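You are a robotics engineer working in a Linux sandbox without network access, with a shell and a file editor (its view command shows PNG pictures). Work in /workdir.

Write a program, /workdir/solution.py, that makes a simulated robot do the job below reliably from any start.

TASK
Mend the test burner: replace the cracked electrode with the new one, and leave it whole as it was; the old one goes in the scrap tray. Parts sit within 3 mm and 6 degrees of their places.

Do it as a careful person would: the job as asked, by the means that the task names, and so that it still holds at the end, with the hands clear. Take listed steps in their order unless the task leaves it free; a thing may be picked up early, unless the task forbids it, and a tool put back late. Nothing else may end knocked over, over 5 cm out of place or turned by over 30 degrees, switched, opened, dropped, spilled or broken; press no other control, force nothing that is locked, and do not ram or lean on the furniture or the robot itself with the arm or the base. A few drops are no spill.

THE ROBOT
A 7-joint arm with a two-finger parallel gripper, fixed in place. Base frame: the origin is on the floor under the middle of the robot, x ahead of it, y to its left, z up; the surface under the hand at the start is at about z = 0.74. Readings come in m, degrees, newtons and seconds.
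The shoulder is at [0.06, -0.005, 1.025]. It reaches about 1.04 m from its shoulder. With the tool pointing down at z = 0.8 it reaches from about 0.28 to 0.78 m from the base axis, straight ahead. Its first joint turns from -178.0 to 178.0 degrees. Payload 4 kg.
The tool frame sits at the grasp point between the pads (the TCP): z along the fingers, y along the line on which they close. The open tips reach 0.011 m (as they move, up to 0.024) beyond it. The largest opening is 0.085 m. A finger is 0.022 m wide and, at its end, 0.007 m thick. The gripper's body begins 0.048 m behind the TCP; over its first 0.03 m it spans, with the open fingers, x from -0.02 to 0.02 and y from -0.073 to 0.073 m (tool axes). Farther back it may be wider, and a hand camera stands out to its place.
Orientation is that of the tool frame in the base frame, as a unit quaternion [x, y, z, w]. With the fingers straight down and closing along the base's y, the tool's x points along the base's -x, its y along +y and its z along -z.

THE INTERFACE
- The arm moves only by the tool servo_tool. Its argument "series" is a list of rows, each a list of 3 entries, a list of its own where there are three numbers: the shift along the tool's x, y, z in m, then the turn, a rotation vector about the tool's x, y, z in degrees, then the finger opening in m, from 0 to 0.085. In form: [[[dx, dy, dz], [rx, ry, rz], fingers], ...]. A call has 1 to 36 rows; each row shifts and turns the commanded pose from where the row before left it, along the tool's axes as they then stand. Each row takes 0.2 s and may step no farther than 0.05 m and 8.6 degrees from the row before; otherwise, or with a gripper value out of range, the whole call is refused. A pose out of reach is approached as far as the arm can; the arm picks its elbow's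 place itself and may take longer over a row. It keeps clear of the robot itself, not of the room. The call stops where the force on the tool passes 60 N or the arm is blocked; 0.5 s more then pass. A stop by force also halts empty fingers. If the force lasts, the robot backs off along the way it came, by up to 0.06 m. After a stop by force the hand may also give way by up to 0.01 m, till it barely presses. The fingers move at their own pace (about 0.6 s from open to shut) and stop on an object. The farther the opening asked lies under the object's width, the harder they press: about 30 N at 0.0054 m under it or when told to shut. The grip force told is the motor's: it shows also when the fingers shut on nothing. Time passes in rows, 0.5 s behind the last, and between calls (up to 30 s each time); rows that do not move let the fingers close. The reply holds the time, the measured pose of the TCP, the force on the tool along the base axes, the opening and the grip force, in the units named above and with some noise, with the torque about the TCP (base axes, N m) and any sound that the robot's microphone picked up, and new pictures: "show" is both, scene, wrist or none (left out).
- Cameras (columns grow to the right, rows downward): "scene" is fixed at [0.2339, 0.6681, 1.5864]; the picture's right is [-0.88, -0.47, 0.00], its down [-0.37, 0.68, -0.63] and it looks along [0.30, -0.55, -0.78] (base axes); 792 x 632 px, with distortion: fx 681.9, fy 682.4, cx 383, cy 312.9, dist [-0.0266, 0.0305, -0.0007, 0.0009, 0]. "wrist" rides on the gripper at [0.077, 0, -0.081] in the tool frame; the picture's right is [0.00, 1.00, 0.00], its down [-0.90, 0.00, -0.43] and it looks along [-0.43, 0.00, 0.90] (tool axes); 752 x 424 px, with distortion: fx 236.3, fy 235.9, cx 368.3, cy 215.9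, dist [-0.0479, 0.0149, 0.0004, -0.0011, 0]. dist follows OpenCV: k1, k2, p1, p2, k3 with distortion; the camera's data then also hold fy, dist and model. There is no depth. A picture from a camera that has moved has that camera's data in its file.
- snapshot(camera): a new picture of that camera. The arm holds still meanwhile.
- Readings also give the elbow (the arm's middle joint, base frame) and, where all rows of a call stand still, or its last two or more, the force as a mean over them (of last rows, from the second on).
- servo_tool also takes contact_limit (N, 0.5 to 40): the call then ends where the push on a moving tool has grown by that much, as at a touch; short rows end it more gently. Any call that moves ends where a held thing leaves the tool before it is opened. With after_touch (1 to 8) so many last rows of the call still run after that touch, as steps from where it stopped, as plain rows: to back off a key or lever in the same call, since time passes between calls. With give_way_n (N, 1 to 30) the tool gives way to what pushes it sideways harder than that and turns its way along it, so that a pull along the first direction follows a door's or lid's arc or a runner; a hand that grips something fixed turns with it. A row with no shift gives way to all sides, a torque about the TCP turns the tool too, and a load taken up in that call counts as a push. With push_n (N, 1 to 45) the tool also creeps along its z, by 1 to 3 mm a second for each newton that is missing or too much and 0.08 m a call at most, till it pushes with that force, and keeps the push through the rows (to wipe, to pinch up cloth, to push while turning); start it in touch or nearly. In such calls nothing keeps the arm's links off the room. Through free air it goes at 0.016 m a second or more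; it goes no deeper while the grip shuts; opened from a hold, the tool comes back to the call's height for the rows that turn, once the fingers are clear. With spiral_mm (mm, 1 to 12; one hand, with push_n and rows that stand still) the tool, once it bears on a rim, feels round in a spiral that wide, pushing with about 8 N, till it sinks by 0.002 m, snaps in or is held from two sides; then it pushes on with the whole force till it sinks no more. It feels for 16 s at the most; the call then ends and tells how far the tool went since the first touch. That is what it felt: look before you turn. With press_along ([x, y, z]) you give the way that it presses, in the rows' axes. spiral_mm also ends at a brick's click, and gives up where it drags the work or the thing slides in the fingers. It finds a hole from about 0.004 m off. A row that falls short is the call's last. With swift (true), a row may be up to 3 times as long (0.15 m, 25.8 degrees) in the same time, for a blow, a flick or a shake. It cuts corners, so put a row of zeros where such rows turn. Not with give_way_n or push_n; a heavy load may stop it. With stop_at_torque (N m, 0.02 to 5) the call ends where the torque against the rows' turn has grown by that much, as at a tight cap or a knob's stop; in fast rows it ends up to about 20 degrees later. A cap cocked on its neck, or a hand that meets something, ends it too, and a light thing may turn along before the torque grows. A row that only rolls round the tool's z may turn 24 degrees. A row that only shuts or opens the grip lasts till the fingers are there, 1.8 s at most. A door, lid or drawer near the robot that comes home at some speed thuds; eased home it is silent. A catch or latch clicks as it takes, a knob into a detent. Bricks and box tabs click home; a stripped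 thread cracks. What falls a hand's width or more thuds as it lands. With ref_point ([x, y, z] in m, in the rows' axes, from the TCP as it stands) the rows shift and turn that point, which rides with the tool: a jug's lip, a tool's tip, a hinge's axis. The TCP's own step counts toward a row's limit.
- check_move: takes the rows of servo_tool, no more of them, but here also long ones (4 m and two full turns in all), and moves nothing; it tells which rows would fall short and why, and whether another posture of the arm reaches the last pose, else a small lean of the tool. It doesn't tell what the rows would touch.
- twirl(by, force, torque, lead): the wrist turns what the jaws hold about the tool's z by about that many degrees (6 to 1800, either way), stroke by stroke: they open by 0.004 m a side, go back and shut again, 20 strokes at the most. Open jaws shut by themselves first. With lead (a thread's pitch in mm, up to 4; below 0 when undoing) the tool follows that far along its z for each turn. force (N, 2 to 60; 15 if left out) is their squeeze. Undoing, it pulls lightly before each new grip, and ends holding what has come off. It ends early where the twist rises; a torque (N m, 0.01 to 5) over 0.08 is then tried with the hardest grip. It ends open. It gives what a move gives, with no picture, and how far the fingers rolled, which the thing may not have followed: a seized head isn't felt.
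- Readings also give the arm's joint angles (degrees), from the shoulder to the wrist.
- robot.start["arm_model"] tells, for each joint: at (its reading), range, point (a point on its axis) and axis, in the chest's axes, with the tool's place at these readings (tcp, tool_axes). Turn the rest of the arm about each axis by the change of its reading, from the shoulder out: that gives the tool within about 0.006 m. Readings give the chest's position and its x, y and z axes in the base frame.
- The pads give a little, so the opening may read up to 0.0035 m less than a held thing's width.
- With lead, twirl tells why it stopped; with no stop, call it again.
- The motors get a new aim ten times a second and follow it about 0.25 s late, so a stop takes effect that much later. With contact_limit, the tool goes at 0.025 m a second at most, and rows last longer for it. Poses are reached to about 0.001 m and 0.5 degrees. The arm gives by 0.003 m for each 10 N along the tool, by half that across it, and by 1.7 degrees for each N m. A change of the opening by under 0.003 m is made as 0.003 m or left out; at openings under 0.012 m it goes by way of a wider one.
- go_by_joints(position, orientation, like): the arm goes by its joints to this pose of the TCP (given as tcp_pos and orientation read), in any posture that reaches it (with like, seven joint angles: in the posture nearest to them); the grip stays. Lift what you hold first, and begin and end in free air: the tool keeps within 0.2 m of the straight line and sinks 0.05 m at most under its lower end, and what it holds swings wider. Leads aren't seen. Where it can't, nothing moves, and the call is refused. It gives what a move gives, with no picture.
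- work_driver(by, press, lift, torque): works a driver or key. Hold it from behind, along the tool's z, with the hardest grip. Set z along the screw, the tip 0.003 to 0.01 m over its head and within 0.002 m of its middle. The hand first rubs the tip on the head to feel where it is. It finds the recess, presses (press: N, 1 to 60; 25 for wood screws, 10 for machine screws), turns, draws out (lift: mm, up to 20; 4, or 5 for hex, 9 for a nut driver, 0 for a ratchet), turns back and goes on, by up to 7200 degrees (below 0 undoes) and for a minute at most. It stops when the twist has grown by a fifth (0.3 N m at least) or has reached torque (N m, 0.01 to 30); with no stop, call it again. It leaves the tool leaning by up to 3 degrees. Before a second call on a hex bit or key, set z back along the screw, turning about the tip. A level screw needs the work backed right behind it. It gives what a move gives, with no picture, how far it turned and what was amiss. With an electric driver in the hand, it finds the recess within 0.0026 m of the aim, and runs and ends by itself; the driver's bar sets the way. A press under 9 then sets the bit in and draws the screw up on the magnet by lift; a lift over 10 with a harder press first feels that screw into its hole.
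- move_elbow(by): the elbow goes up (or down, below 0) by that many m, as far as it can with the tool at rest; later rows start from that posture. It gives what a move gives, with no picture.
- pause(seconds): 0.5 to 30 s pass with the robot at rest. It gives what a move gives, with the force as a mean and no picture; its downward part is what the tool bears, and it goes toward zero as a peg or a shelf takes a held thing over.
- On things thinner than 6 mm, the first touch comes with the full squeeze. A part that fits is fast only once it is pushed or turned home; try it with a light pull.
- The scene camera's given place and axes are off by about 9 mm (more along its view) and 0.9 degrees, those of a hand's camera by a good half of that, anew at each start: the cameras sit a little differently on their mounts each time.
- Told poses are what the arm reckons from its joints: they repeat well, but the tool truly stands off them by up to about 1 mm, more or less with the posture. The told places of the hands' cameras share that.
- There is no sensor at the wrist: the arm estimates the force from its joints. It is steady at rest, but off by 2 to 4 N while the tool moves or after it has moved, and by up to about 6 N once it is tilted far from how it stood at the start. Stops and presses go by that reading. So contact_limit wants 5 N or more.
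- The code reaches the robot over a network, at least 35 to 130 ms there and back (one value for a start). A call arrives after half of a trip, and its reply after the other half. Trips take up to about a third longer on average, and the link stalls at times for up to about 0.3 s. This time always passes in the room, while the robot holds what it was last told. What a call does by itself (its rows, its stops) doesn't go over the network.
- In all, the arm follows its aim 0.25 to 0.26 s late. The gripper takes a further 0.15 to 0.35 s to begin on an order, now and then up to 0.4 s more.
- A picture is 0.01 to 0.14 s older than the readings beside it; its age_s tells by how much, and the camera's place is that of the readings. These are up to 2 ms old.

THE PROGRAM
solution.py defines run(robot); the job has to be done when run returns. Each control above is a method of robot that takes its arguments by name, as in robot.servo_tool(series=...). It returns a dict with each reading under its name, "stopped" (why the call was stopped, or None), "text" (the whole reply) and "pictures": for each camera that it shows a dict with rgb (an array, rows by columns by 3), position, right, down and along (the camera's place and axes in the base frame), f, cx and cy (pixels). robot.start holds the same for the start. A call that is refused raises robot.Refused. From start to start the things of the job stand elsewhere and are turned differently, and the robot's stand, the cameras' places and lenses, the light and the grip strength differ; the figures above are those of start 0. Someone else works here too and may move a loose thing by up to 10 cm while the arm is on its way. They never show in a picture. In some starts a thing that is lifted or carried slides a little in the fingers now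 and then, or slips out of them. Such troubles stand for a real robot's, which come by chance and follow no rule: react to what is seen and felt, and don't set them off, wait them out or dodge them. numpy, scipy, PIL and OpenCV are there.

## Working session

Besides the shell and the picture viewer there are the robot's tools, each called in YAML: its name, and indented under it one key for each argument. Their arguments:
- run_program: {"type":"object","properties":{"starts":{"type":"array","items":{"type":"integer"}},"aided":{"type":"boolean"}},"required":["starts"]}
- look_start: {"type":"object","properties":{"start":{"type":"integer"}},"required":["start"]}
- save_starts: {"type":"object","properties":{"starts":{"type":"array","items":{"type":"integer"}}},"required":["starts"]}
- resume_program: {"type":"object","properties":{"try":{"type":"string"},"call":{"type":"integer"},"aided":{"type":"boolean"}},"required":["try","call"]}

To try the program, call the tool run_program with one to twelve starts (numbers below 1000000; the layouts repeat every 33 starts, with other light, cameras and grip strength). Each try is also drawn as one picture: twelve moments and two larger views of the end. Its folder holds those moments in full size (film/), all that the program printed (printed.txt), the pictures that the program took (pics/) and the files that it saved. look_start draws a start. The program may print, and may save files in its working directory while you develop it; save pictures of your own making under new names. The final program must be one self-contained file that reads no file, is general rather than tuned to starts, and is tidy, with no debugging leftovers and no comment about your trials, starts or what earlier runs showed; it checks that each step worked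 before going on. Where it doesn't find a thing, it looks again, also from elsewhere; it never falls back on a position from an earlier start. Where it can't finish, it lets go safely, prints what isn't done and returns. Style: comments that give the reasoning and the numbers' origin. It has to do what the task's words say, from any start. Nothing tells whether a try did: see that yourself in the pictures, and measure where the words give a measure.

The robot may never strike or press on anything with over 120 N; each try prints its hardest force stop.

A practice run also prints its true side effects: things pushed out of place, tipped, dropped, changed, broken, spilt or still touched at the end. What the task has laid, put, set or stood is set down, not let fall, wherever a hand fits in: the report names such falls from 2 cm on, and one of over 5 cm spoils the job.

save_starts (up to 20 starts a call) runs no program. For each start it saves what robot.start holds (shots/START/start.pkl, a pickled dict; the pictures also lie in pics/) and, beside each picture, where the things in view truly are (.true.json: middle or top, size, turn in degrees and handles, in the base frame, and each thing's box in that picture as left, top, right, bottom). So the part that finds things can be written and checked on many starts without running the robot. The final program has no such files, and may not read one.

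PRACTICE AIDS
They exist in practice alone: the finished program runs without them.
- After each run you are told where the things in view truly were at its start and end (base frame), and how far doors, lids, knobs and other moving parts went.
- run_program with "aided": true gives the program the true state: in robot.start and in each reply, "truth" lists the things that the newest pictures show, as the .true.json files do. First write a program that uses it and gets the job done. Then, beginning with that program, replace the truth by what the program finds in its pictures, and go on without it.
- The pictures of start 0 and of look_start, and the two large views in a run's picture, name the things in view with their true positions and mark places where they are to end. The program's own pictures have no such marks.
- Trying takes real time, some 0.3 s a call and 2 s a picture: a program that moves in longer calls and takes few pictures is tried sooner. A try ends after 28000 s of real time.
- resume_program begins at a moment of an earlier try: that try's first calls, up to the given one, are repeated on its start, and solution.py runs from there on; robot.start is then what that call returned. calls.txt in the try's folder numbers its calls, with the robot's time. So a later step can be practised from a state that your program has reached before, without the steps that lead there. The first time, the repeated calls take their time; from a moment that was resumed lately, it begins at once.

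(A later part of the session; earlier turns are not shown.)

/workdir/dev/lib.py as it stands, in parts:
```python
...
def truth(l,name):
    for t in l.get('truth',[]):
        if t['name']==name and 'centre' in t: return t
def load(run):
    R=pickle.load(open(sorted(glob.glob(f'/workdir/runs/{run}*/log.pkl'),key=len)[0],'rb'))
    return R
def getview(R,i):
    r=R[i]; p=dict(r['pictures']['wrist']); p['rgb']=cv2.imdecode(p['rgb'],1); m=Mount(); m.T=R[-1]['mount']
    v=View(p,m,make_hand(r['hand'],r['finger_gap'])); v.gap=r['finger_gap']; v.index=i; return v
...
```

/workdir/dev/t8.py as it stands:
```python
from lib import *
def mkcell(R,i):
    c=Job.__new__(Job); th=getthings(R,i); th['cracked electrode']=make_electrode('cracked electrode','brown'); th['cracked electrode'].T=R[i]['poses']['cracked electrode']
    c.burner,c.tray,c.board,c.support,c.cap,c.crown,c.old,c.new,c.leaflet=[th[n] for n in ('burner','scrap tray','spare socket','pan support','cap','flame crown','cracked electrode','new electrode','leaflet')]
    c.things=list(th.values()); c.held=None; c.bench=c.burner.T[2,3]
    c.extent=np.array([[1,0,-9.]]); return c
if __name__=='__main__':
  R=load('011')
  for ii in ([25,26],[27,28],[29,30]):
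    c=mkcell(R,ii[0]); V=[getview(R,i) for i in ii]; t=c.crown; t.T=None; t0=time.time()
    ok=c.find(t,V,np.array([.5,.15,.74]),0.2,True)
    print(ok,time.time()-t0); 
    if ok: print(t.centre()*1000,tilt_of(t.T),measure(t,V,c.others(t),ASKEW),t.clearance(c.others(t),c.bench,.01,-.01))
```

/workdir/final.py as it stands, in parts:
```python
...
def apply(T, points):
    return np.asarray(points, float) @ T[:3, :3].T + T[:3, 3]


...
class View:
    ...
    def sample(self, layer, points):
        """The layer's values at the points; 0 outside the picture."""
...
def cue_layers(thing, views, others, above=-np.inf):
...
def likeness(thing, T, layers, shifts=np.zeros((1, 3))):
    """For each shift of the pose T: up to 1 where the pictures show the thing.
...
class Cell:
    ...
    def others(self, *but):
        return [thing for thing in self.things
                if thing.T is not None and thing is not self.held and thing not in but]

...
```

run_program:
  starts: [2,6,8,9,10,19]
  aided: true

```text
start 2: the program ran to its end; ended at 513 s after 237 calls; force stops 0; side effects: none; picture: runs/014_start2/film.png
truly, at the start (base frame, m): new electrode middle [0.526, 0.464, 0.759], turned -70.0 degrees; flame crown middle [0.368, 0.438, 0.789], turned -135.0 degrees; enamel cap middle [0.368, 0.438, 0.807], turned -45.0 degrees; pan support middle [0.368, 0.438, 0.801], turned -45.0 degrees; cracked electrode middle [0.346, 0.416, 0.792], turned -45.0 degrees; scrap tray top [0.191, 0.686, 0.746], turned -45.0 degrees; electrode board middle [0.545, 0.332, 0.749], turned -45.0 degrees
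truly, at the end (base frame, m): new electrode middle [0.345, 0.417, 0.792], turned -76.0 degrees; flame crown middle [0.369, 0.438, 0.789], turned -138.0 degrees; enamel cap middle [0.369, 0.438, 0.807], turned 0.0 degrees; pan support middle [0.369, 0.438, 0.801], turned -45.0 degrees; cracked electrode middle [0.192, 0.687, 0.765], turned -85.0 degrees; scrap tray top [0.191, 0.686, 0.746], turned -45.0 degrees; electrode board middle [0.545, 0.332, 0.749], turned -45.0 degrees; leaflet middle [0.641, 0.585, 0.873], turned -34.0 degrees; scrap tray middle [0.191, 0.686, 0.757], turned -45.0 degrees
setback 27 the flame crown is not where it was set down
setback 55 the cap did not go down into its place
moved seen 57
moved seen 65
The burner is whole again with the new electrode; the old one is in the scrap tray.

start 6: the program ran to its end; ended at 2 s after 2 calls; force stops 0; side effects: none; picture: runs/014_start6/film.png
truly, at the start (base frame, m): new electrode middle [0.263, 0.435, 0.759], turned -120.0 degrees; flame crown middle [0.368, 0.438, 0.789], turned -135.0 degrees; enamel cap middle [0.368, 0.438, 0.807], turned -45.0 degrees; pan support middle [0.368, 0.438, 0.801], turned -45.0 degrees; cracked electrode middle [0.346, 0.416, 0.792], turned -45.0 degrees; scrap tray top [0.191, 0.686, 0.746], turned -45.0 degrees
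truly, at the end (base frame, m): new electrode middle [0.263, 0.435, 0.759], turned -120.0 degrees; flame crown middle [0.368, 0.438, 0.789], turned -135.0 degrees; enamel cap middle [0.368, 0.438, 0.807], turned -45.0 degrees; pan support middle [0.368, 0.438, 0.801], turned -45.0 degrees; cracked electrode middle [0.346, 0.416, 0.792], turned -45.0 degrees; scrap tray top [0.191, 0.686, 0.746], turned -45.0 degrees
setback -1 the arm fell short of its goal
Not done: the arm fell short of its goal.

start 8: the program ran to its end; ended at 403 s after 180 calls; force stops 0; side effects: none; picture: runs/014_start8/film.png
truly, at the start (base frame, m): new electrode middle [0.656, -0.034, 0.767], turned -37.0 degrees; flame crown middle [0.62, 0.05, 0.789], turned 180.0 degrees; enamel cap middle [0.62, 0.05, 0.807], turned -90.0 degrees; pan support middle [0.62, 0.05, 0.801], turned -90.0 degrees; cracked electrode middle [0.589, 0.05, 0.792], turned -90.0 degrees; scrap tray top [0.67, 0.35, 0.746], turned -90.0 degrees; scrap tray middle [0.67, 0.35, 0.757], turned -90.0 degrees
truly, at the end (base frame, m): new electrode middle [0.59, 0.05, 0.792], turned -39.0 degrees; flame crown middle [0.621, 0.05, 0.789], turned 179.0 degrees; enamel cap middle [0.62, 0.05, 0.807], turned -90.0 degrees; pan support middle [0.621, 0.05, 0.801], turned -90.0 degrees; cracked electrode middle [0.67, 0.35, 0.765], turned -90.0 degrees; scrap tray top [0.67, 0.35, 0.746], turned -90.0 degrees; leaflet middle [0.867, 0.025, 0.873], turned -102.0 degrees; electrode board middle [0.67, -0.15, 0.749], turned -90.0 degrees; scrap tray middle [0.67, 0.35, 0.757], turned -90.0 degrees
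moved seen 20
moved seen 32
moved seen 57
The burner is whole again with the new electrode; the old one is in the scrap tray.

start 9: the program ran to its end; ended at 392 s after 175 calls; force stops 0; side effects: none; picture: runs/014_start9/film.png
truly, at the start (base frame, m): new electrode middle [0.571, 0.345, 0.759], turned -94.0 degrees; flame crown middle [0.333, 0.545, 0.789], turned -135.0 degrees; enamel cap middle [0.332, 0.544, 0.807], turned -45.0 degrees; pan support middle [0.332, 0.544, 0.801], turned -45.0 degrees; cracked electrode middle [0.311, 0.522, 0.792], turned -45.0 degrees; scrap tray top [0.156, 0.792, 0.746], turned -45.0 degrees
truly, at the end (base frame, m): new electrode middle [0.31, 0.522, 0.792], turned -93.0 degrees; flame crown middle [0.332, 0.544, 0.789], turned -135.0 degrees; enamel cap middle [0.333, 0.545, 0.807], turned -44.0 degrees; pan support middle [0.333, 0.545, 0.801], turned -45.0 degrees; cracked electrode middle [0.156, 0.792, 0.765], turned -66.0 degrees; scrap tray top [0.156, 0.792, 0.746], turned -45.0 degrees; electrode board middle [0.509, 0.438, 0.749], turned -45.0 degrees; leaflet middle [0.588, 0.628, 0.873], turned -42.0 degrees; scrap tray middle [0.156, 0.792, 0.757], turned -45.0 degrees
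The burner is whole again with the new electrode; the old one is in the scrap tray.

start 10: the program ran to its end; ended at 394 s after 179 calls; force stops 0; side effects: none; picture: runs/014_start10/film.png
truly, at the start (base frame, m): new electrode middle [0.769, 0.376, 0.759], turned -62.0 degrees; flame crown middle [0.439, 0.438, 0.789], turned -135.0 degrees; enamel cap middle [0.438, 0.438, 0.807], turned -45.0 degrees; pan support middle [0.438, 0.438, 0.801], turned -45.0 degrees; cracked electrode middle [0.417, 0.416, 0.792], turned -45.0 degrees; scrap tray top [0.262, 0.686, 0.746], turned -45.0 degrees; electrode board middle [0.615, 0.332, 0.749], turned -45.0 degrees
truly, at the end (base frame, m): new electrode middle [0.417, 0.416, 0.792], turned -93.0 degrees; flame crown middle [0.439, 0.438, 0.789], turned -136.0 degrees; enamel cap middle [0.439, 0.438, 0.807], turned -45.0 degrees; pan support middle [0.439, 0.439, 0.801], turned -45.0 degrees; electrode board middle [0.615, 0.332, 0.749], turned -45.0 degrees; leaflet middle [0.595, 0.685, 0.873], turned -38.0 degrees; scrap tray middle [0.262, 0.686, 0.757], turned -45.0 degrees
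The burner is whole again with the new electrode; the old one is in the scrap tray.

start 19: the program ran to its end; ended at 424 s after 195 calls; force stops 0; side effects: none; picture: runs/014_start19/film.png
truly, at the start (base frame, m): new electrode middle [0.502, 0.38, 0.747], turned -123.0 degrees; flame crown middle [0.403, 0.474, 0.789], turned -135.0 degrees; enamel cap middle [0.403, 0.474, 0.807], turned -45.0 degrees; pan support middle [0.403, 0.474, 0.801], turned -45.0 degrees; cracked electrode middle [0.381, 0.452, 0.792], turned -45.0 degrees; scrap tray top [0.226, 0.721, 0.746], turned -45.0 degrees; electrode board middle [0.58, 0.368, 0.749], turned -45.0 degrees
truly, at the end (base frame, m): new electrode middle [0.381, 0.452, 0.792], turned -81.0 degrees; flame crown middle [0.404, 0.474, 0.789], turned -136.0 degrees; enamel cap middle [0.404, 0.473, 0.807], turned -45.0 degrees; pan support middle [0.404, 0.474, 0.801], turned -45.0 degrees; cracked electrode middle [0.225, 0.723, 0.765], turned -65.0 degrees; scrap tray top [0.226, 0.721, 0.746], turned -45.0 degrees; electrode board middle [0.58, 0.368, 0.749], turned -45.0 degrees; leaflet middle [0.609, 0.636, 0.873], turned -32.0 degrees; scrap tray middle [0.226, 0.721, 0.757], turned -45.0 degrees
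moved seen 56
The burner is whole again with the new electrode; the old one is in the scrap tray.
```

```bash
cd /workdir; cat runs/014_start6/log.txt | cut -c1-250; python3 - <<'E'
import pickle,numpy as np
s=pickle.load(open('/workdir/shots/6/start.pkl','rb')); print(s['tcp_pos'],s['orientation'],s['joint angles'],s['elbow'])
for k in range(33):
    s=pickle.load(open(f'/workdir/shots/{k}/start.pkl','rb')); print(k,s['tcp_pos'],s['joint angles'])
E
grep -n -B8 -A12 "SETBACK" runs/014_start2/log.txt | cut -c1-240 | head -90
```

```text
   0.0 c0   p-1   work
   1.7 c1   p-1      TEXT out of reach, approached as far as the arm can: row 3 (row 3: the arm would meet the robot's body; short by 0.025 m and 7.0 degrees)
   1.7 c1   p-1      SETBACK travel the arm fell short of its goal
   1.7 c1   p-1   free_hand
   2.5 c2   p-1   END cpu=1
[-0.0216, 0.3755, 1.0925] [0.0, 1.0, 0.0, 0.0] [90.8, 10.5, -13.8, 86.6, 2.5, 83.2, 75.3] [0.0651, 0.075, 1.4391]
0 [0.4999, -0.2145, 1.0417] [-2.1, 28.0, 40.2, 75.8, -17.8, 82.3, -138.8]
1 [0.4373, 0.1392, 1.1149] [-16.4, 18.6, -52.2, 78.9, 14.5, 89.5, 145.6]
2 [0.45, 0.0923, 1.0861] [-31.5, 24.5, -68.0, 83.7, 22.6, 86.9, 144.2]
3 [0.4679, 0.2756, 1.0194] [24.1, 27.5, -16.1, 76.6, 7.6, 77.1, 139.8]
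4 [0.2909, 0.3561, 1.0195] [55.2, 17.4, -2.2, 90.6, 0.7, 72.0, 122.4]
5 [0.389, 0.1609, 1.0523] [-9.8, 12.5, -43.9, 95.0, 8.9, 76.0, 144.5]
6 [-0.0216, 0.3755, 1.0925] [90.8, 10.5, -13.8, 86.6, 2.5, 83.2, 75.3]
7 [-0.0058, 0.3762, 1.071] [96.1, 10.1, -4.4, 90.7, 0.8, 79.2, 79.5]
8 [0.3189, 0.3308, 1.0315] [51.0, 16.4, -1.0, 89.7, 0.3, 74.0, 127.9]
9 [0.4049, 0.1096, 1.1027] [-38.1, 21.0, -78.3, 87.4, 20.6, 88.1, 139.9]
10 [0.4389, 0.1825, 1.0679] [-7.2, 21.4, -47.8, 83.3, 15.9, 82.2, 139.2]
11 [0.0329, 0.4586, 1.0184] [92.2, 22.0, -1.5, 84.1, 0.6, 73.9, 86.2]
12 [0.4789, 0.2564, 1.0582] [17.4, 27.1, -23.6, 71.1, 10.6, 83.8, 140.3]
13 [0.432, -0.1458, 1.1055] [5.0, 12.5, 34.5, 83.2, -7.1, 86.5, -150.8]
14 [0.2808, 0.364, 1.0817] [57.8, 15.7, -0.9, 81.4, 0.2, 82.9, 121.2]
15 [0.0161, 0.3761, 1.0918] [95.9, 9.2, -0.7, 88.0, 0.1, 82.9, 83.4]
16 [0.4313, 0.1091, 1.1161] [-32.6, 24.5, -75.5, 81.0, 23.7, 92.3, 139.4]
17 [0.3518, 0.2508, 1.1036] [30.6, 10.2, -12.3, 84.8, 2.2, 85.1, 136.9]
18 [0.0052, 0.4276, 1.06] [91.6, 17.2, -7.7, 83.5, 2.3, 79.4, 80.6]
19 [0.4017, 0.1835, 1.0313] [-0.1, 15.4, -36.3, 94.6, 9.4, 73.1, 142.1]
20 [0.4309, 0.3307, 1.0631] [39.6, 26.0, -3.3, 69.5, 1.4, 84.5, 137.3]
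21 [0.3276, 0.2738, 1.084] [40.8, 10.0, -5.7, 88.3, 1.0, 81.7, 133.4]
22 [0.3527, -0.2954, 1.0526] [-43.8, 14.9, 2.3, 87.8, -0.8, 77.2, -133.7]
23 [0.4795, 0.2559, 1.0269] [15.9, 28.3, -25.5, 75.6, 12.0, 78.7, 138.9]
24 [-0.0913, 0.3648, 1.0646] [75.2, 18.2, -50.6, 88.3, 14.2, 80.2, 53.1]
25 [0.4356, 0.3249, 1.0659] [38.0, 26.0, -4.7, 69.2, 2.1, 84.9, 137.7]
26 [0.3991, -0.2278, 1.1006] [-13.3, 13.5, 27.5, 82.1, -6.2, 86.0, -139.5]
27 [0.3477, 0.3009, 1.0658] [43.8, 14.8, -3.2, 85.5, 0.8, 79.7, 133.1]
28 [0.2803, 0.3648, 1.0907] [58.6, 15.6, -0.2, 79.8, 0.0, 84.6, 121.2]
29 [0.4094, 0.21, 1.0864] [6.2, 16.0, -33.4, 83.1, 8.8, 83.5, 140.5]
30 [0.3441, 0.3048, 1.0635] [46.1, 14.9, -0.9, 85.9, 0.3, 79.3, 133.0]
31 [0.3294, 0.3207, 1.0343] [50.0, 16.0, 0.2, 89.7, -0.1, 74.3, 130.3]
32 [0.3047, 0.3298, 1.0784] [52.7, 13.7, -0.7, 84.6, 0.2, 81.6, 126.6]
56- 175.6 c65  p23      measure flame crown [23] 0.82 uvz=[ 0.3  -0.37 32.38] yaw=0.4 tilt=0.2 moved=[-0.06  0.2   0.09]  inhand waist=[ 0.49  0.21 16.89] dturn=[ 0.05 -0.06 -0.3 ] gap=0.0456  ERR=[ 0.11  0.58 -0.71] true yaw=-135.0 tilt=0
57- 178.3 c66  p23     place
58- 179.1 c67  p24      measure flame crown [24] 0.80 uvz=[ 0.37  0.03 60.4 ] yaw=0.1 tilt=0.3 moved=[ 0.09 -0.06 -0.07]  inhand waist=[ 0.42  0.18 16.95] dturn=[ 0.09 -0.15  0.31] gap=0.0456  ERR=[ 0.84 -0.07 -0.69] true yaw=-135.0 tilt=0
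59- 186.3 c69  p25      measure flame crown [25] 0.84 uvz=[ -49.75 -162.26    9.74] yaw=-44.6 tilt=0.4 moved=[-0.05  0.04  0.11]  inhand waist=[ 0.44  0.19 16.85] dturn=[ 0.14  0.21 -0.23] gap=0.0456  ERR=[ 0.16 -0.41 -0.36] true yaw=-180.0
60- 186.3 c69  p25      lower to uvz=[ -49.29 -162.7     0.  ] yaw=-44.9 tilt=0.0
61- 189.8 c71  p25      lowered: off goal [-0.53 -0.03  0.6 ] force [-2.  -0.6  6.5]
62- 194.5 c73  p25     inspect
63- 199.8 c76  p27      measure flame crown [26, 27] 0.33 uvz=[ -49.04 -162.41    0.68] yaw=-45.7 tilt=0.8 moved=[0.39 0.17 0.08]   ERR=[ 8.58  4.8  -0.42] true yaw=-178.0 tilt=0
64: 199.8 c76  p27      SETBACK inspect the flame crown is not where it was set down
65- 199.8 c76  p27    free_hand
66- 202.2 c77  p27    LOCATE flame crown
67- 212.0 c82  p29      measure flame crown [28, 29] 0.85 uvz=[ -58.38 -159.2     0.01] yaw=-43.2 tilt=0.0 moved=[ 0.21 -1.11  0.01]   ERR=[-0.21  0.69 -1.09] true yaw=-178.0 tilt=0
68- 212.0 c82  p29     choose flame crown True uvz=[ -58.38 -159.2     0.01] yaw=-43.2 tilt=0.0  ERR=[-0.21  0.69 -1.09] true yaw=-178.0 tilt=0
69- 212.0 c82  p29     mark flame crown 1.00 uvz=[ -58.38 -159.2     0.01] yaw=-41.2 tilt=0.0
70- 212.0 c82  p29     measure flame crown [28, 29] 0.85 uvz=[ -58.36 -159.2     0.01] yaw=-43.1 tilt=0.0 moved=[0.01 0.01 0.  ]   ERR=[-0.2   0.7  -1.09] true yaw=-178.0 tilt=0
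71- 212.0 c82  p29    === TRANSFER cracked electrode in_tray cpu=58
72- 212.0 c82  p29     plan rel yaw=245 lean=10 aside=0.0 depth=8.0 strain=0.51
73- 212.0 c82  p29     pick
74- 218.0 c85  p30       measure cracked electrode [30] 0.65 uvz=[-30.73   0.22  32.99] yaw=-0.0 tilt=0.0 moved=[ 0.04  0.35 -0.01]   ERR=[-0.24  1.08 -0.26] true yaw=-45.0 tilt=0
75- 220.5 c87  p31       measure cracked electrode [31] 0.52 uvz=[-30.93   0.45  32.97] yaw=-0.0 tilt=0.0 moved=[-0.3   0.02 -0.02]   ERR=[-0.54  1.1  -0.27] true yaw=-45.0 tilt=0
76- 226.9 c91  p32      measure cracked electrode [32] 0.40 uvz=[-30.2    0.33  32.87] yaw=-0.0 tilt=0.3 moved=[0.03 0.04 0.02]  inhand waist=[ 0.5   0.04 16.7 ] dturn=[-0.    0.23  0.02] gap=0.0074  ERR=[ 0.09  0.44 -1.37] true yaw=-45.0 t
--
148- 390.6 c175 p55       stopped: stopped in row 8: the force on the tool changed by as much as was asked; the commanded pos [0.9, -1.0, 1.7]
149- 390.6 c175 p55       TEXT stopped in row 8: the force on the tool changed by as much as was asked; the commanded pose now lies on the row's line, as far along as the tool got
150- 393.9 c177 p55       stopped: stopped in row 8: the force on the tool changed by as much as was asked; the commanded pos [-1.8, 0.8, 2.2]
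151- 393.9 c177 p55       TEXT stopped in row 8: the force on the tool changed by as much as was asked; the commanded pose now lies on the row's line, as far along as the tool got
152- 397.4 c179 p55       stopped: stopped in row 9: the force on the tool changed by as much as was asked; the commanded pos [0.1, 0.1, 1.8]
153- 397.4 c179 p55       TEXT stopped in row 9: the force on the tool changed by as much as was asked; the commanded pose now lies on the row's line, as far along as the tool got
154- 400.6 c181 p55       stopped: stopped in row 7: the force on the tool changed by as much as was asked; the commanded pos [-1.8, 0.5, 0.2]
155- 400.6 c181 p55       TEXT stopped in row 7: the force on the tool changed by as much as was asked; the commanded pose now lies on the row's line, as far along as the tool got
156: 400.6 c181 p55       SETBACK lower the cap did not go down into its place
157- 400.6 c181 p55    free_hand
158- 400.6 c181 p55     place
159- 401.4 c182 p56      measure cap [56] 0.64 uvz=[ 5.01 -3.3  68.03] yaw=-0.3 tilt=0.9 moved=[ 0.48  0.23 -1.79]  inhand waist=[ 1.2  -0.13 18.14] dturn=[0.23 0.65 0.16] gap=0.0503  ERR=[1.48 0.78 3.58] true yaw=-45.0 tilt=0
160- 408.8 c184 p57      measure cap [57] 0.85 uvz=[-33.01 161.31   8.18] yaw=-0.4 tilt=0.8 moved=[-0.39 -0.16 -1.73]  inhand waist=[ 0.7   0.02 19.85] dturn=[-0.12  0.73  0.12] gap=0.0503  ERR=[1.3  0.5  1.73] true yaw=-45.0 tilt=1
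161- 408.8 c184 p57        measure scrap tray [57] 0.57 uvz=[ 57.21 306.36  -0.  ] yaw=-4.8 tilt=0.0 moved=[-1.93  0.3  -0.  ]   ERR=[ 0.84  9.94 -0.25] true yaw=-45.0 tilt=0
162- 408.8 c184 p57        measure scrap tray [57] 0.57 uvz=[ 26.19 282.34   0.02] yaw=90.1 tilt=0.0 moved=[-0.93  3.39  0.02]   ERR=[ -4.17 -28.97  -0.22] true yaw=-45.0 tilt=0
163- 408.8 c184 p57        measure scrap tray [57] 0.96 uvz=[ 42.3  302.44  -0.48] yaw=-0.1 tilt=0.3 moved=[-3.78 -0.94 -0.48]   ERR=[-7.01 -3.3  -0.72] true yaw=-45.0 tilt=0
164- 408.8 c184 p57        measure scrap tray [57] 0.54 uvz=[ 35.67 288.12   0.01] yaw=85.3 tilt=0.0 moved=[1.7  2.17 0.01]   ERR=[ -1.54 -18.19  -0.23] true yaw=-45.0 tilt=0
165- 408.8 c184 p57       choose scrap tray True uvz=[ 42.3  302.44  -0.48] yaw=-0.1 tilt=0.3  ERR=[-7.01 -3.3  -0.72] true yaw=-45.0 tilt=0
166- 408.8 c184 p57      MOVED seen
167- 412.2 c186 p58      measure cap [58] 0.89 uvz=[-25.99 154.24   6.65] yaw=-0.4 tilt=0.3 moved=[-0.55 -0.06 -1.01]  inhand waist=[ 0.13  0.07 20.84] dturn=[-0.1  -0.57 -0.03] gap=0.0503  ERR=[0.37 0.45 0.2 ] true yaw=-45.0 tilt=1
168- 412.2 c186 p58        measure scrap tray [58] 0.82 uvz=[ 50.99 302.87  -0.35] yaw=0.0 tilt=0.3 moved=[-6.16 -5.55 -0.35]   ERR=[-1.17  3.14 -0.6 ] true yaw=-45.0 tilt=0
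```

```bash
cd /workdir; grep -B4 "MOVED" runs/014_start{2,8,19}/log.txt | grep -E "choose|MOVED" | cut -c1-220
```

```text
runs/014_start2/log.txt- 408.8 c184 p57       choose scrap tray True uvz=[ 42.3  302.44  -0.48] yaw=-0.1 tilt=0.3  ERR=[-7.01 -3.3  -0.72] true yaw=-45.0 tilt=0
runs/014_start2/log.txt: 408.8 c184 p57      MOVED seen
runs/014_start2/log.txt- 457.4 c208 p65       choose scrap tray True uvz=[ 48.94 303.11  -0.25] yaw=0.5 tilt=0.4  ERR=[-2.84  1.86 -0.5 ] true yaw=-45.0 tilt=0
runs/014_start2/log.txt: 457.4 c208 p65      MOVED seen
runs/014_start8/log.txt- 159.8 c57  p20       choose scrap tray True uvz=[ 71.45 280.42   0.01] yaw=90.1 tilt=0.1  ERR=[ 19.95 -19.14  -0.18] true yaw=-90.0 tilt=0
runs/014_start8/log.txt: 159.8 c57  p20      MOVED seen
runs/014_start8/log.txt- 221.7 c89  p32       choose scrap tray True uvz=[ 50.77 299.32  -1.16] yaw=0.1 tilt=0.3  ERR=[-0.76 -0.2  -1.34] true yaw=-90.0 tilt=0
runs/014_start8/log.txt: 221.7 c89  p32      MOVED seen
runs/014_start8/log.txt- 369.3 c163 p57        choose scrap tray True uvz=[ 72.71 280.31   0.01] yaw=89.7 tilt=0.0  ERR=[ 21.2  -19.23  -0.17] true yaw=-90.0 tilt=0
runs/014_start8/log.txt: 369.3 c163 p57       MOVED seen
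runs/014_start19/log.txt- 353.8 c158 p56        choose scrap tray True uvz=[ 71.   286.14  -0.09] yaw=90.0 tilt=0.0  ERR=[24.13  5.15  0.66] true yaw=-45.0 tilt=0
runs/014_start19/log.txt: 353.8 c158 p56       MOVED seen
```

```bash
cd /workdir; sed -n '/TRANSFER cap on_seat/,$p' runs/014_start2/log.txt | grep -v -E "TEXT stopped|scrap tray" | cut -c1-250 | head -20; cat > dev/slides.py <<'E'
import sys,re,glob,numpy as np
# list in-hand errors
for f in sys.argv[1:]:
    for l in open(f):
        m=re.search(r'measure (.*?) \[(\d+)\] ([\d.]+) .*tilt=([\d.]+) moved.*inhand waist=\[(.*?)\].*gap=([\d.]+)\s+ERR=\[(.*?)\] true yaw=(\S+) tilt=(\d+)',l)
        if m:
            e=np.array(m[7].split(),float)
            if np.abs(e).max()>2.0 or abs(float(m[4])-float(m[9]))>2.5: print(f.split('/')[-2],m[1],'p'+m[2],'score',m[3],'waist',m[5],'gap',m[6],'ERR',e,'tilt',m[4],m[9])
E
python3 dev/slides.py runs/01[34]*/log.txt
```

```text
 330.8 c142 p50    === TRANSFER cap on_seat cpu=65
 330.8 c142 p50     plan rel yaw=110 lean=0 aside=-0.0 depth=5.5 strain=0.44
 330.8 c142 p50     pick
 338.7 c145 p51       measure cap [51] 0.95 uvz=[  0.44 155.81   0.91] yaw=0.1 tilt=0.3 moved=[ 0.05 -0.09  0.02]   ERR=[-0.05  0.28 -0.53] true yaw=-45.0 tilt=0
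 340.7 c147 p52       measure cap [52] 0.93 uvz=[  0.48 155.99   1.04] yaw=0.1 tilt=0.2 moved=[-0.09  0.15  0.12]   ERR=[-0.15  0.43 -0.41] true yaw=-45.0 tilt=0
 346.4 c151 p53      measure cap [53] 0.93 uvz=[  0.94 156.51   1.18] yaw=0.1 tilt=0.5 moved=[-0.15 -0.21  0.08]  inhand waist=[-0.15  0.21 15.53] dturn=[ 0.05 -0.4  -0.02] gap=0.0503  ERR=[-0.14  0.13 -0.26] true yaw=-45.0 tilt=0
 348.1 c152 p53     place
 348.9 c153 p54      measure cap [54] 0.96 uvz=[  0.82 156.79   8.81] yaw=0.1 tilt=0.7 moved=[-0.02 -0.01 -0.01]  inhand waist=[-0.16  0.22 15.54] dturn=[ 0.11 -0.14  0.01] gap=0.0503  ERR=[-0.4   0.23 -0.64] true yaw=-45.0 tilt=0
 355.9 c155 p55      measure cap [55] 0.48 uvz=[ 1.57  0.15 74.56] yaw=0.0 tilt=3.3 moved=[ 0.88  0.14 -0.78]  inhand waist=[ 0.86  0.09 16.33] dturn=[ 0.24 -3.04  0.  ] gap=0.0503  ERR=[ 1.04 -0.18  5.1 ] true yaw=-45.0 tilt=0
 355.9 c155 p55      measure burner [55] 0.84 uvz=[0. 0. 0.] yaw=0.0 tilt=0.0 moved=[-0.36 -0.03 -0.16]  
 355.9 c155 p55      lower to uvz=[-0.27  0.22 59.85] yaw=-0.0 tilt=0.1
 360.6 c157 p55       stopped: stopped in row 9: the force on the tool changed by as much as was asked; the commanded pos [-1.1, -0.7, 1.5]
 363.9 c159 p55       stopped: stopped in row 8: the force on the tool changed by as much as was asked; the commanded pos [-1.1, -0.3, 0.8]
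 367.2 c161 p55       stopped: stopped in row 8: the force on the tool changed by as much as was asked; the commanded pos [-1.4, 0.4, 1.7]
 370.5 c163 p55       stopped: stopped in row 9: the force on the tool changed by as much as was asked; the commanded pos [-0.6, 0.3, 0.9]
 373.7 c165 p55       stopped: stopped in row 8: the force on the tool changed by as much as was asked; the commanded pos [-0.4, -0.8, 1.9]
 376.9 c167 p55       stopped: stopped in row 8: the force on the tool changed by as much as was asked; the commanded pos [1.6, -0.2, 1.5]
 380.6 c169 p55       stopped: stopped in row 9: the force on the tool changed by as much as was asked; the commanded pos [0.0, -0.4, 1.0]
 384.0 c171 p55       stopped: stopped in row 9: the force on the tool changed by as much as was asked; the commanded pos [1.0, -0.2, 1.0]
 387.3 c173 p55       stopped: stopped in row 9: the force on the tool changed by as much as was asked; the commanded pos [-0.2, -0.5, 2.0]
014_start19 pan support p11 score 0.37 waist -0.92 -0.06 17.89 gap 0.0359 ERR [-0.52  0.46  4.78] tilt 0.4 0
014_start19 new electrode p44 score 0.90 waist -0.25  0.03 16.79 gap 0.0081 ERR [0.04 0.98 0.39] tilt 3.1 0
014_start19 new electrode p45 score 0.90 waist -0.19  0.16 16.84 gap 0.0081 ERR [0.37 0.7  0.54] tilt 3.0 0
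014_start19 new electrode p46 score 0.95 waist -0.3   0.04 16.71 gap 0.0081 ERR [-0.18  0.04  0.92] tilt 0.3 3
014_start2 cap p55 score 0.48 waist  0.86  0.09 16.33 gap 0.0503 ERR [ 1.04 -0.18  5.1 ] tilt 3.3 0
014_start2 cap p56 score 0.64 waist  1.2  -0.13 18.14 gap 0.0503 ERR [1.48 0.78 3.58] tilt 0.9 0
014_start9 pan support p11 score 0.42 waist -1.07 -0.31 17.18 gap 0.0359 ERR [ 0.53 -1.14  6.06] tilt 0.3 0
```

View /workdir/runs/014_start6/film.png

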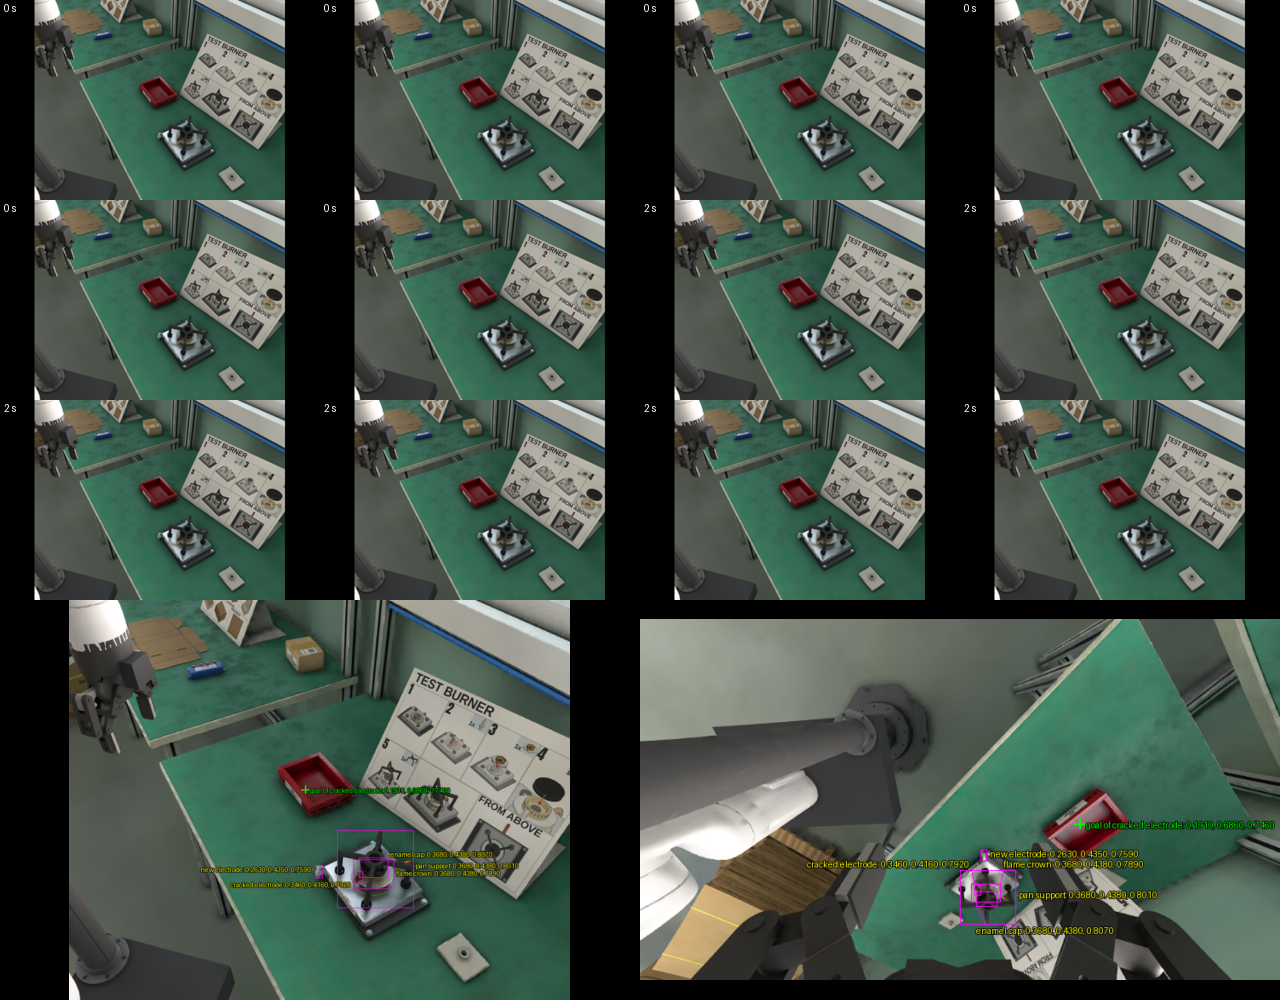

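```bash
cd /workdir/dev; cat > t11.py <<'E'
from t8 import *
R=load('014_start2')
for i in range(24,30): print(i,R[i]['time'],R[i]['tcp_pos'],truth(R[i],'flame crown'))
for run in ('014_start2','014_start8','014_start9','014_start10','014_start19','013_start12'):
    R=load(run); out=[]
    for i,r in enumerate(R):
        if r['held']=='cracked electrode' and r['call']>0:
            c=mkcell(R,i); v=getview(R,i); t=c.tray
            t.T=R[8]['poses']['scrap tray']
            L=cue_layers(t,[v],c.others(t)); out.append((i,round(float(v.sample(L[0][2],apply(t.T,t.wireframe))[:,1].mean()),2),round(float(likeness(t,t.T,L)[0]),2)))
    print(run,out)
E
python3 t11.py
```

```text
24 179.1 [0.3675, 0.4385, 0.8458] {'name': 'flame crown', 'centre': [0.367, 0.439, 0.817], 'size': [0.075, 0.076, 0.034], 'yaw': -135.0, 'tilt': 0, 'foot_top_z': [0.8, 0.834]}
25 186.3 [0.4471, 0.2881, 0.7951] {'name': 'flame crown', 'centre': [0.447, 0.289, 0.766], 'size': [0.075, 0.076, 0.034], 'yaw': -180.0, 'tilt': 1, 'foot_top_z': [0.749, 0.784]}
26 195.3 [0.4469, 0.2877, 0.8266] {'name': 'flame crown', 'centre': [0.439, 0.284, 0.757], 'size': [0.075, 0.076, 0.034], 'yaw': -178.0, 'tilt': 0, 'foot_top_z': [0.74, 0.774]}
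27 199.8 [0.4473, 0.2886, 0.8266] {'name': 'flame crown', 'centre': [0.439, 0.284, 0.757], 'size': [0.075, 0.076, 0.034], 'yaw': -178.0, 'tilt': 0, 'foot_top_z': [0.74, 0.774]}
28 206.6 [0.4475, 0.2887, 0.8792] {'name': 'flame crown', 'centre': [0.439, 0.284, 0.757], 'size': [0.075, 0.076, 0.034], 'yaw': -178.0, 'tilt': 0, 'foot_top_z': [0.74, 0.774]}
29 212.0 [0.4474, 0.2888, 0.8789] {'name': 'flame crown', 'centre': [0.439, 0.284, 0.757], 'size': [0.075, 0.076, 0.034], 'yaw': -178.0, 'tilt': 0, 'foot_top_z': [0.74, 0.774]}
014_start2 [(32, 0.0, 0.0), (33, 0.0, 0.0), (34, 0.73, 0.96)]
014_start8 [(30, 0.08, 0.24), (31, 0.13, 0.37), (32, 0.73, 1.0), (33, 0.75, 0.97)]
014_start9 [(30, 0.0, 0.0), (31, 0.0, 0.0), (32, 0.73, 0.96)]
014_start10 [(30, 0.12, 0.28), (31, 0.17, 0.43), (32, 0.76, 1.0)]
014_start19 [(30, 0.0, 0.0), (31, 0.0, 0.0), (32, 0.72, 0.96)]
013_start12 [(30, 0.27, 0.62), (31, 0.37, 0.8), (32, 0.72, 1.0)]
```

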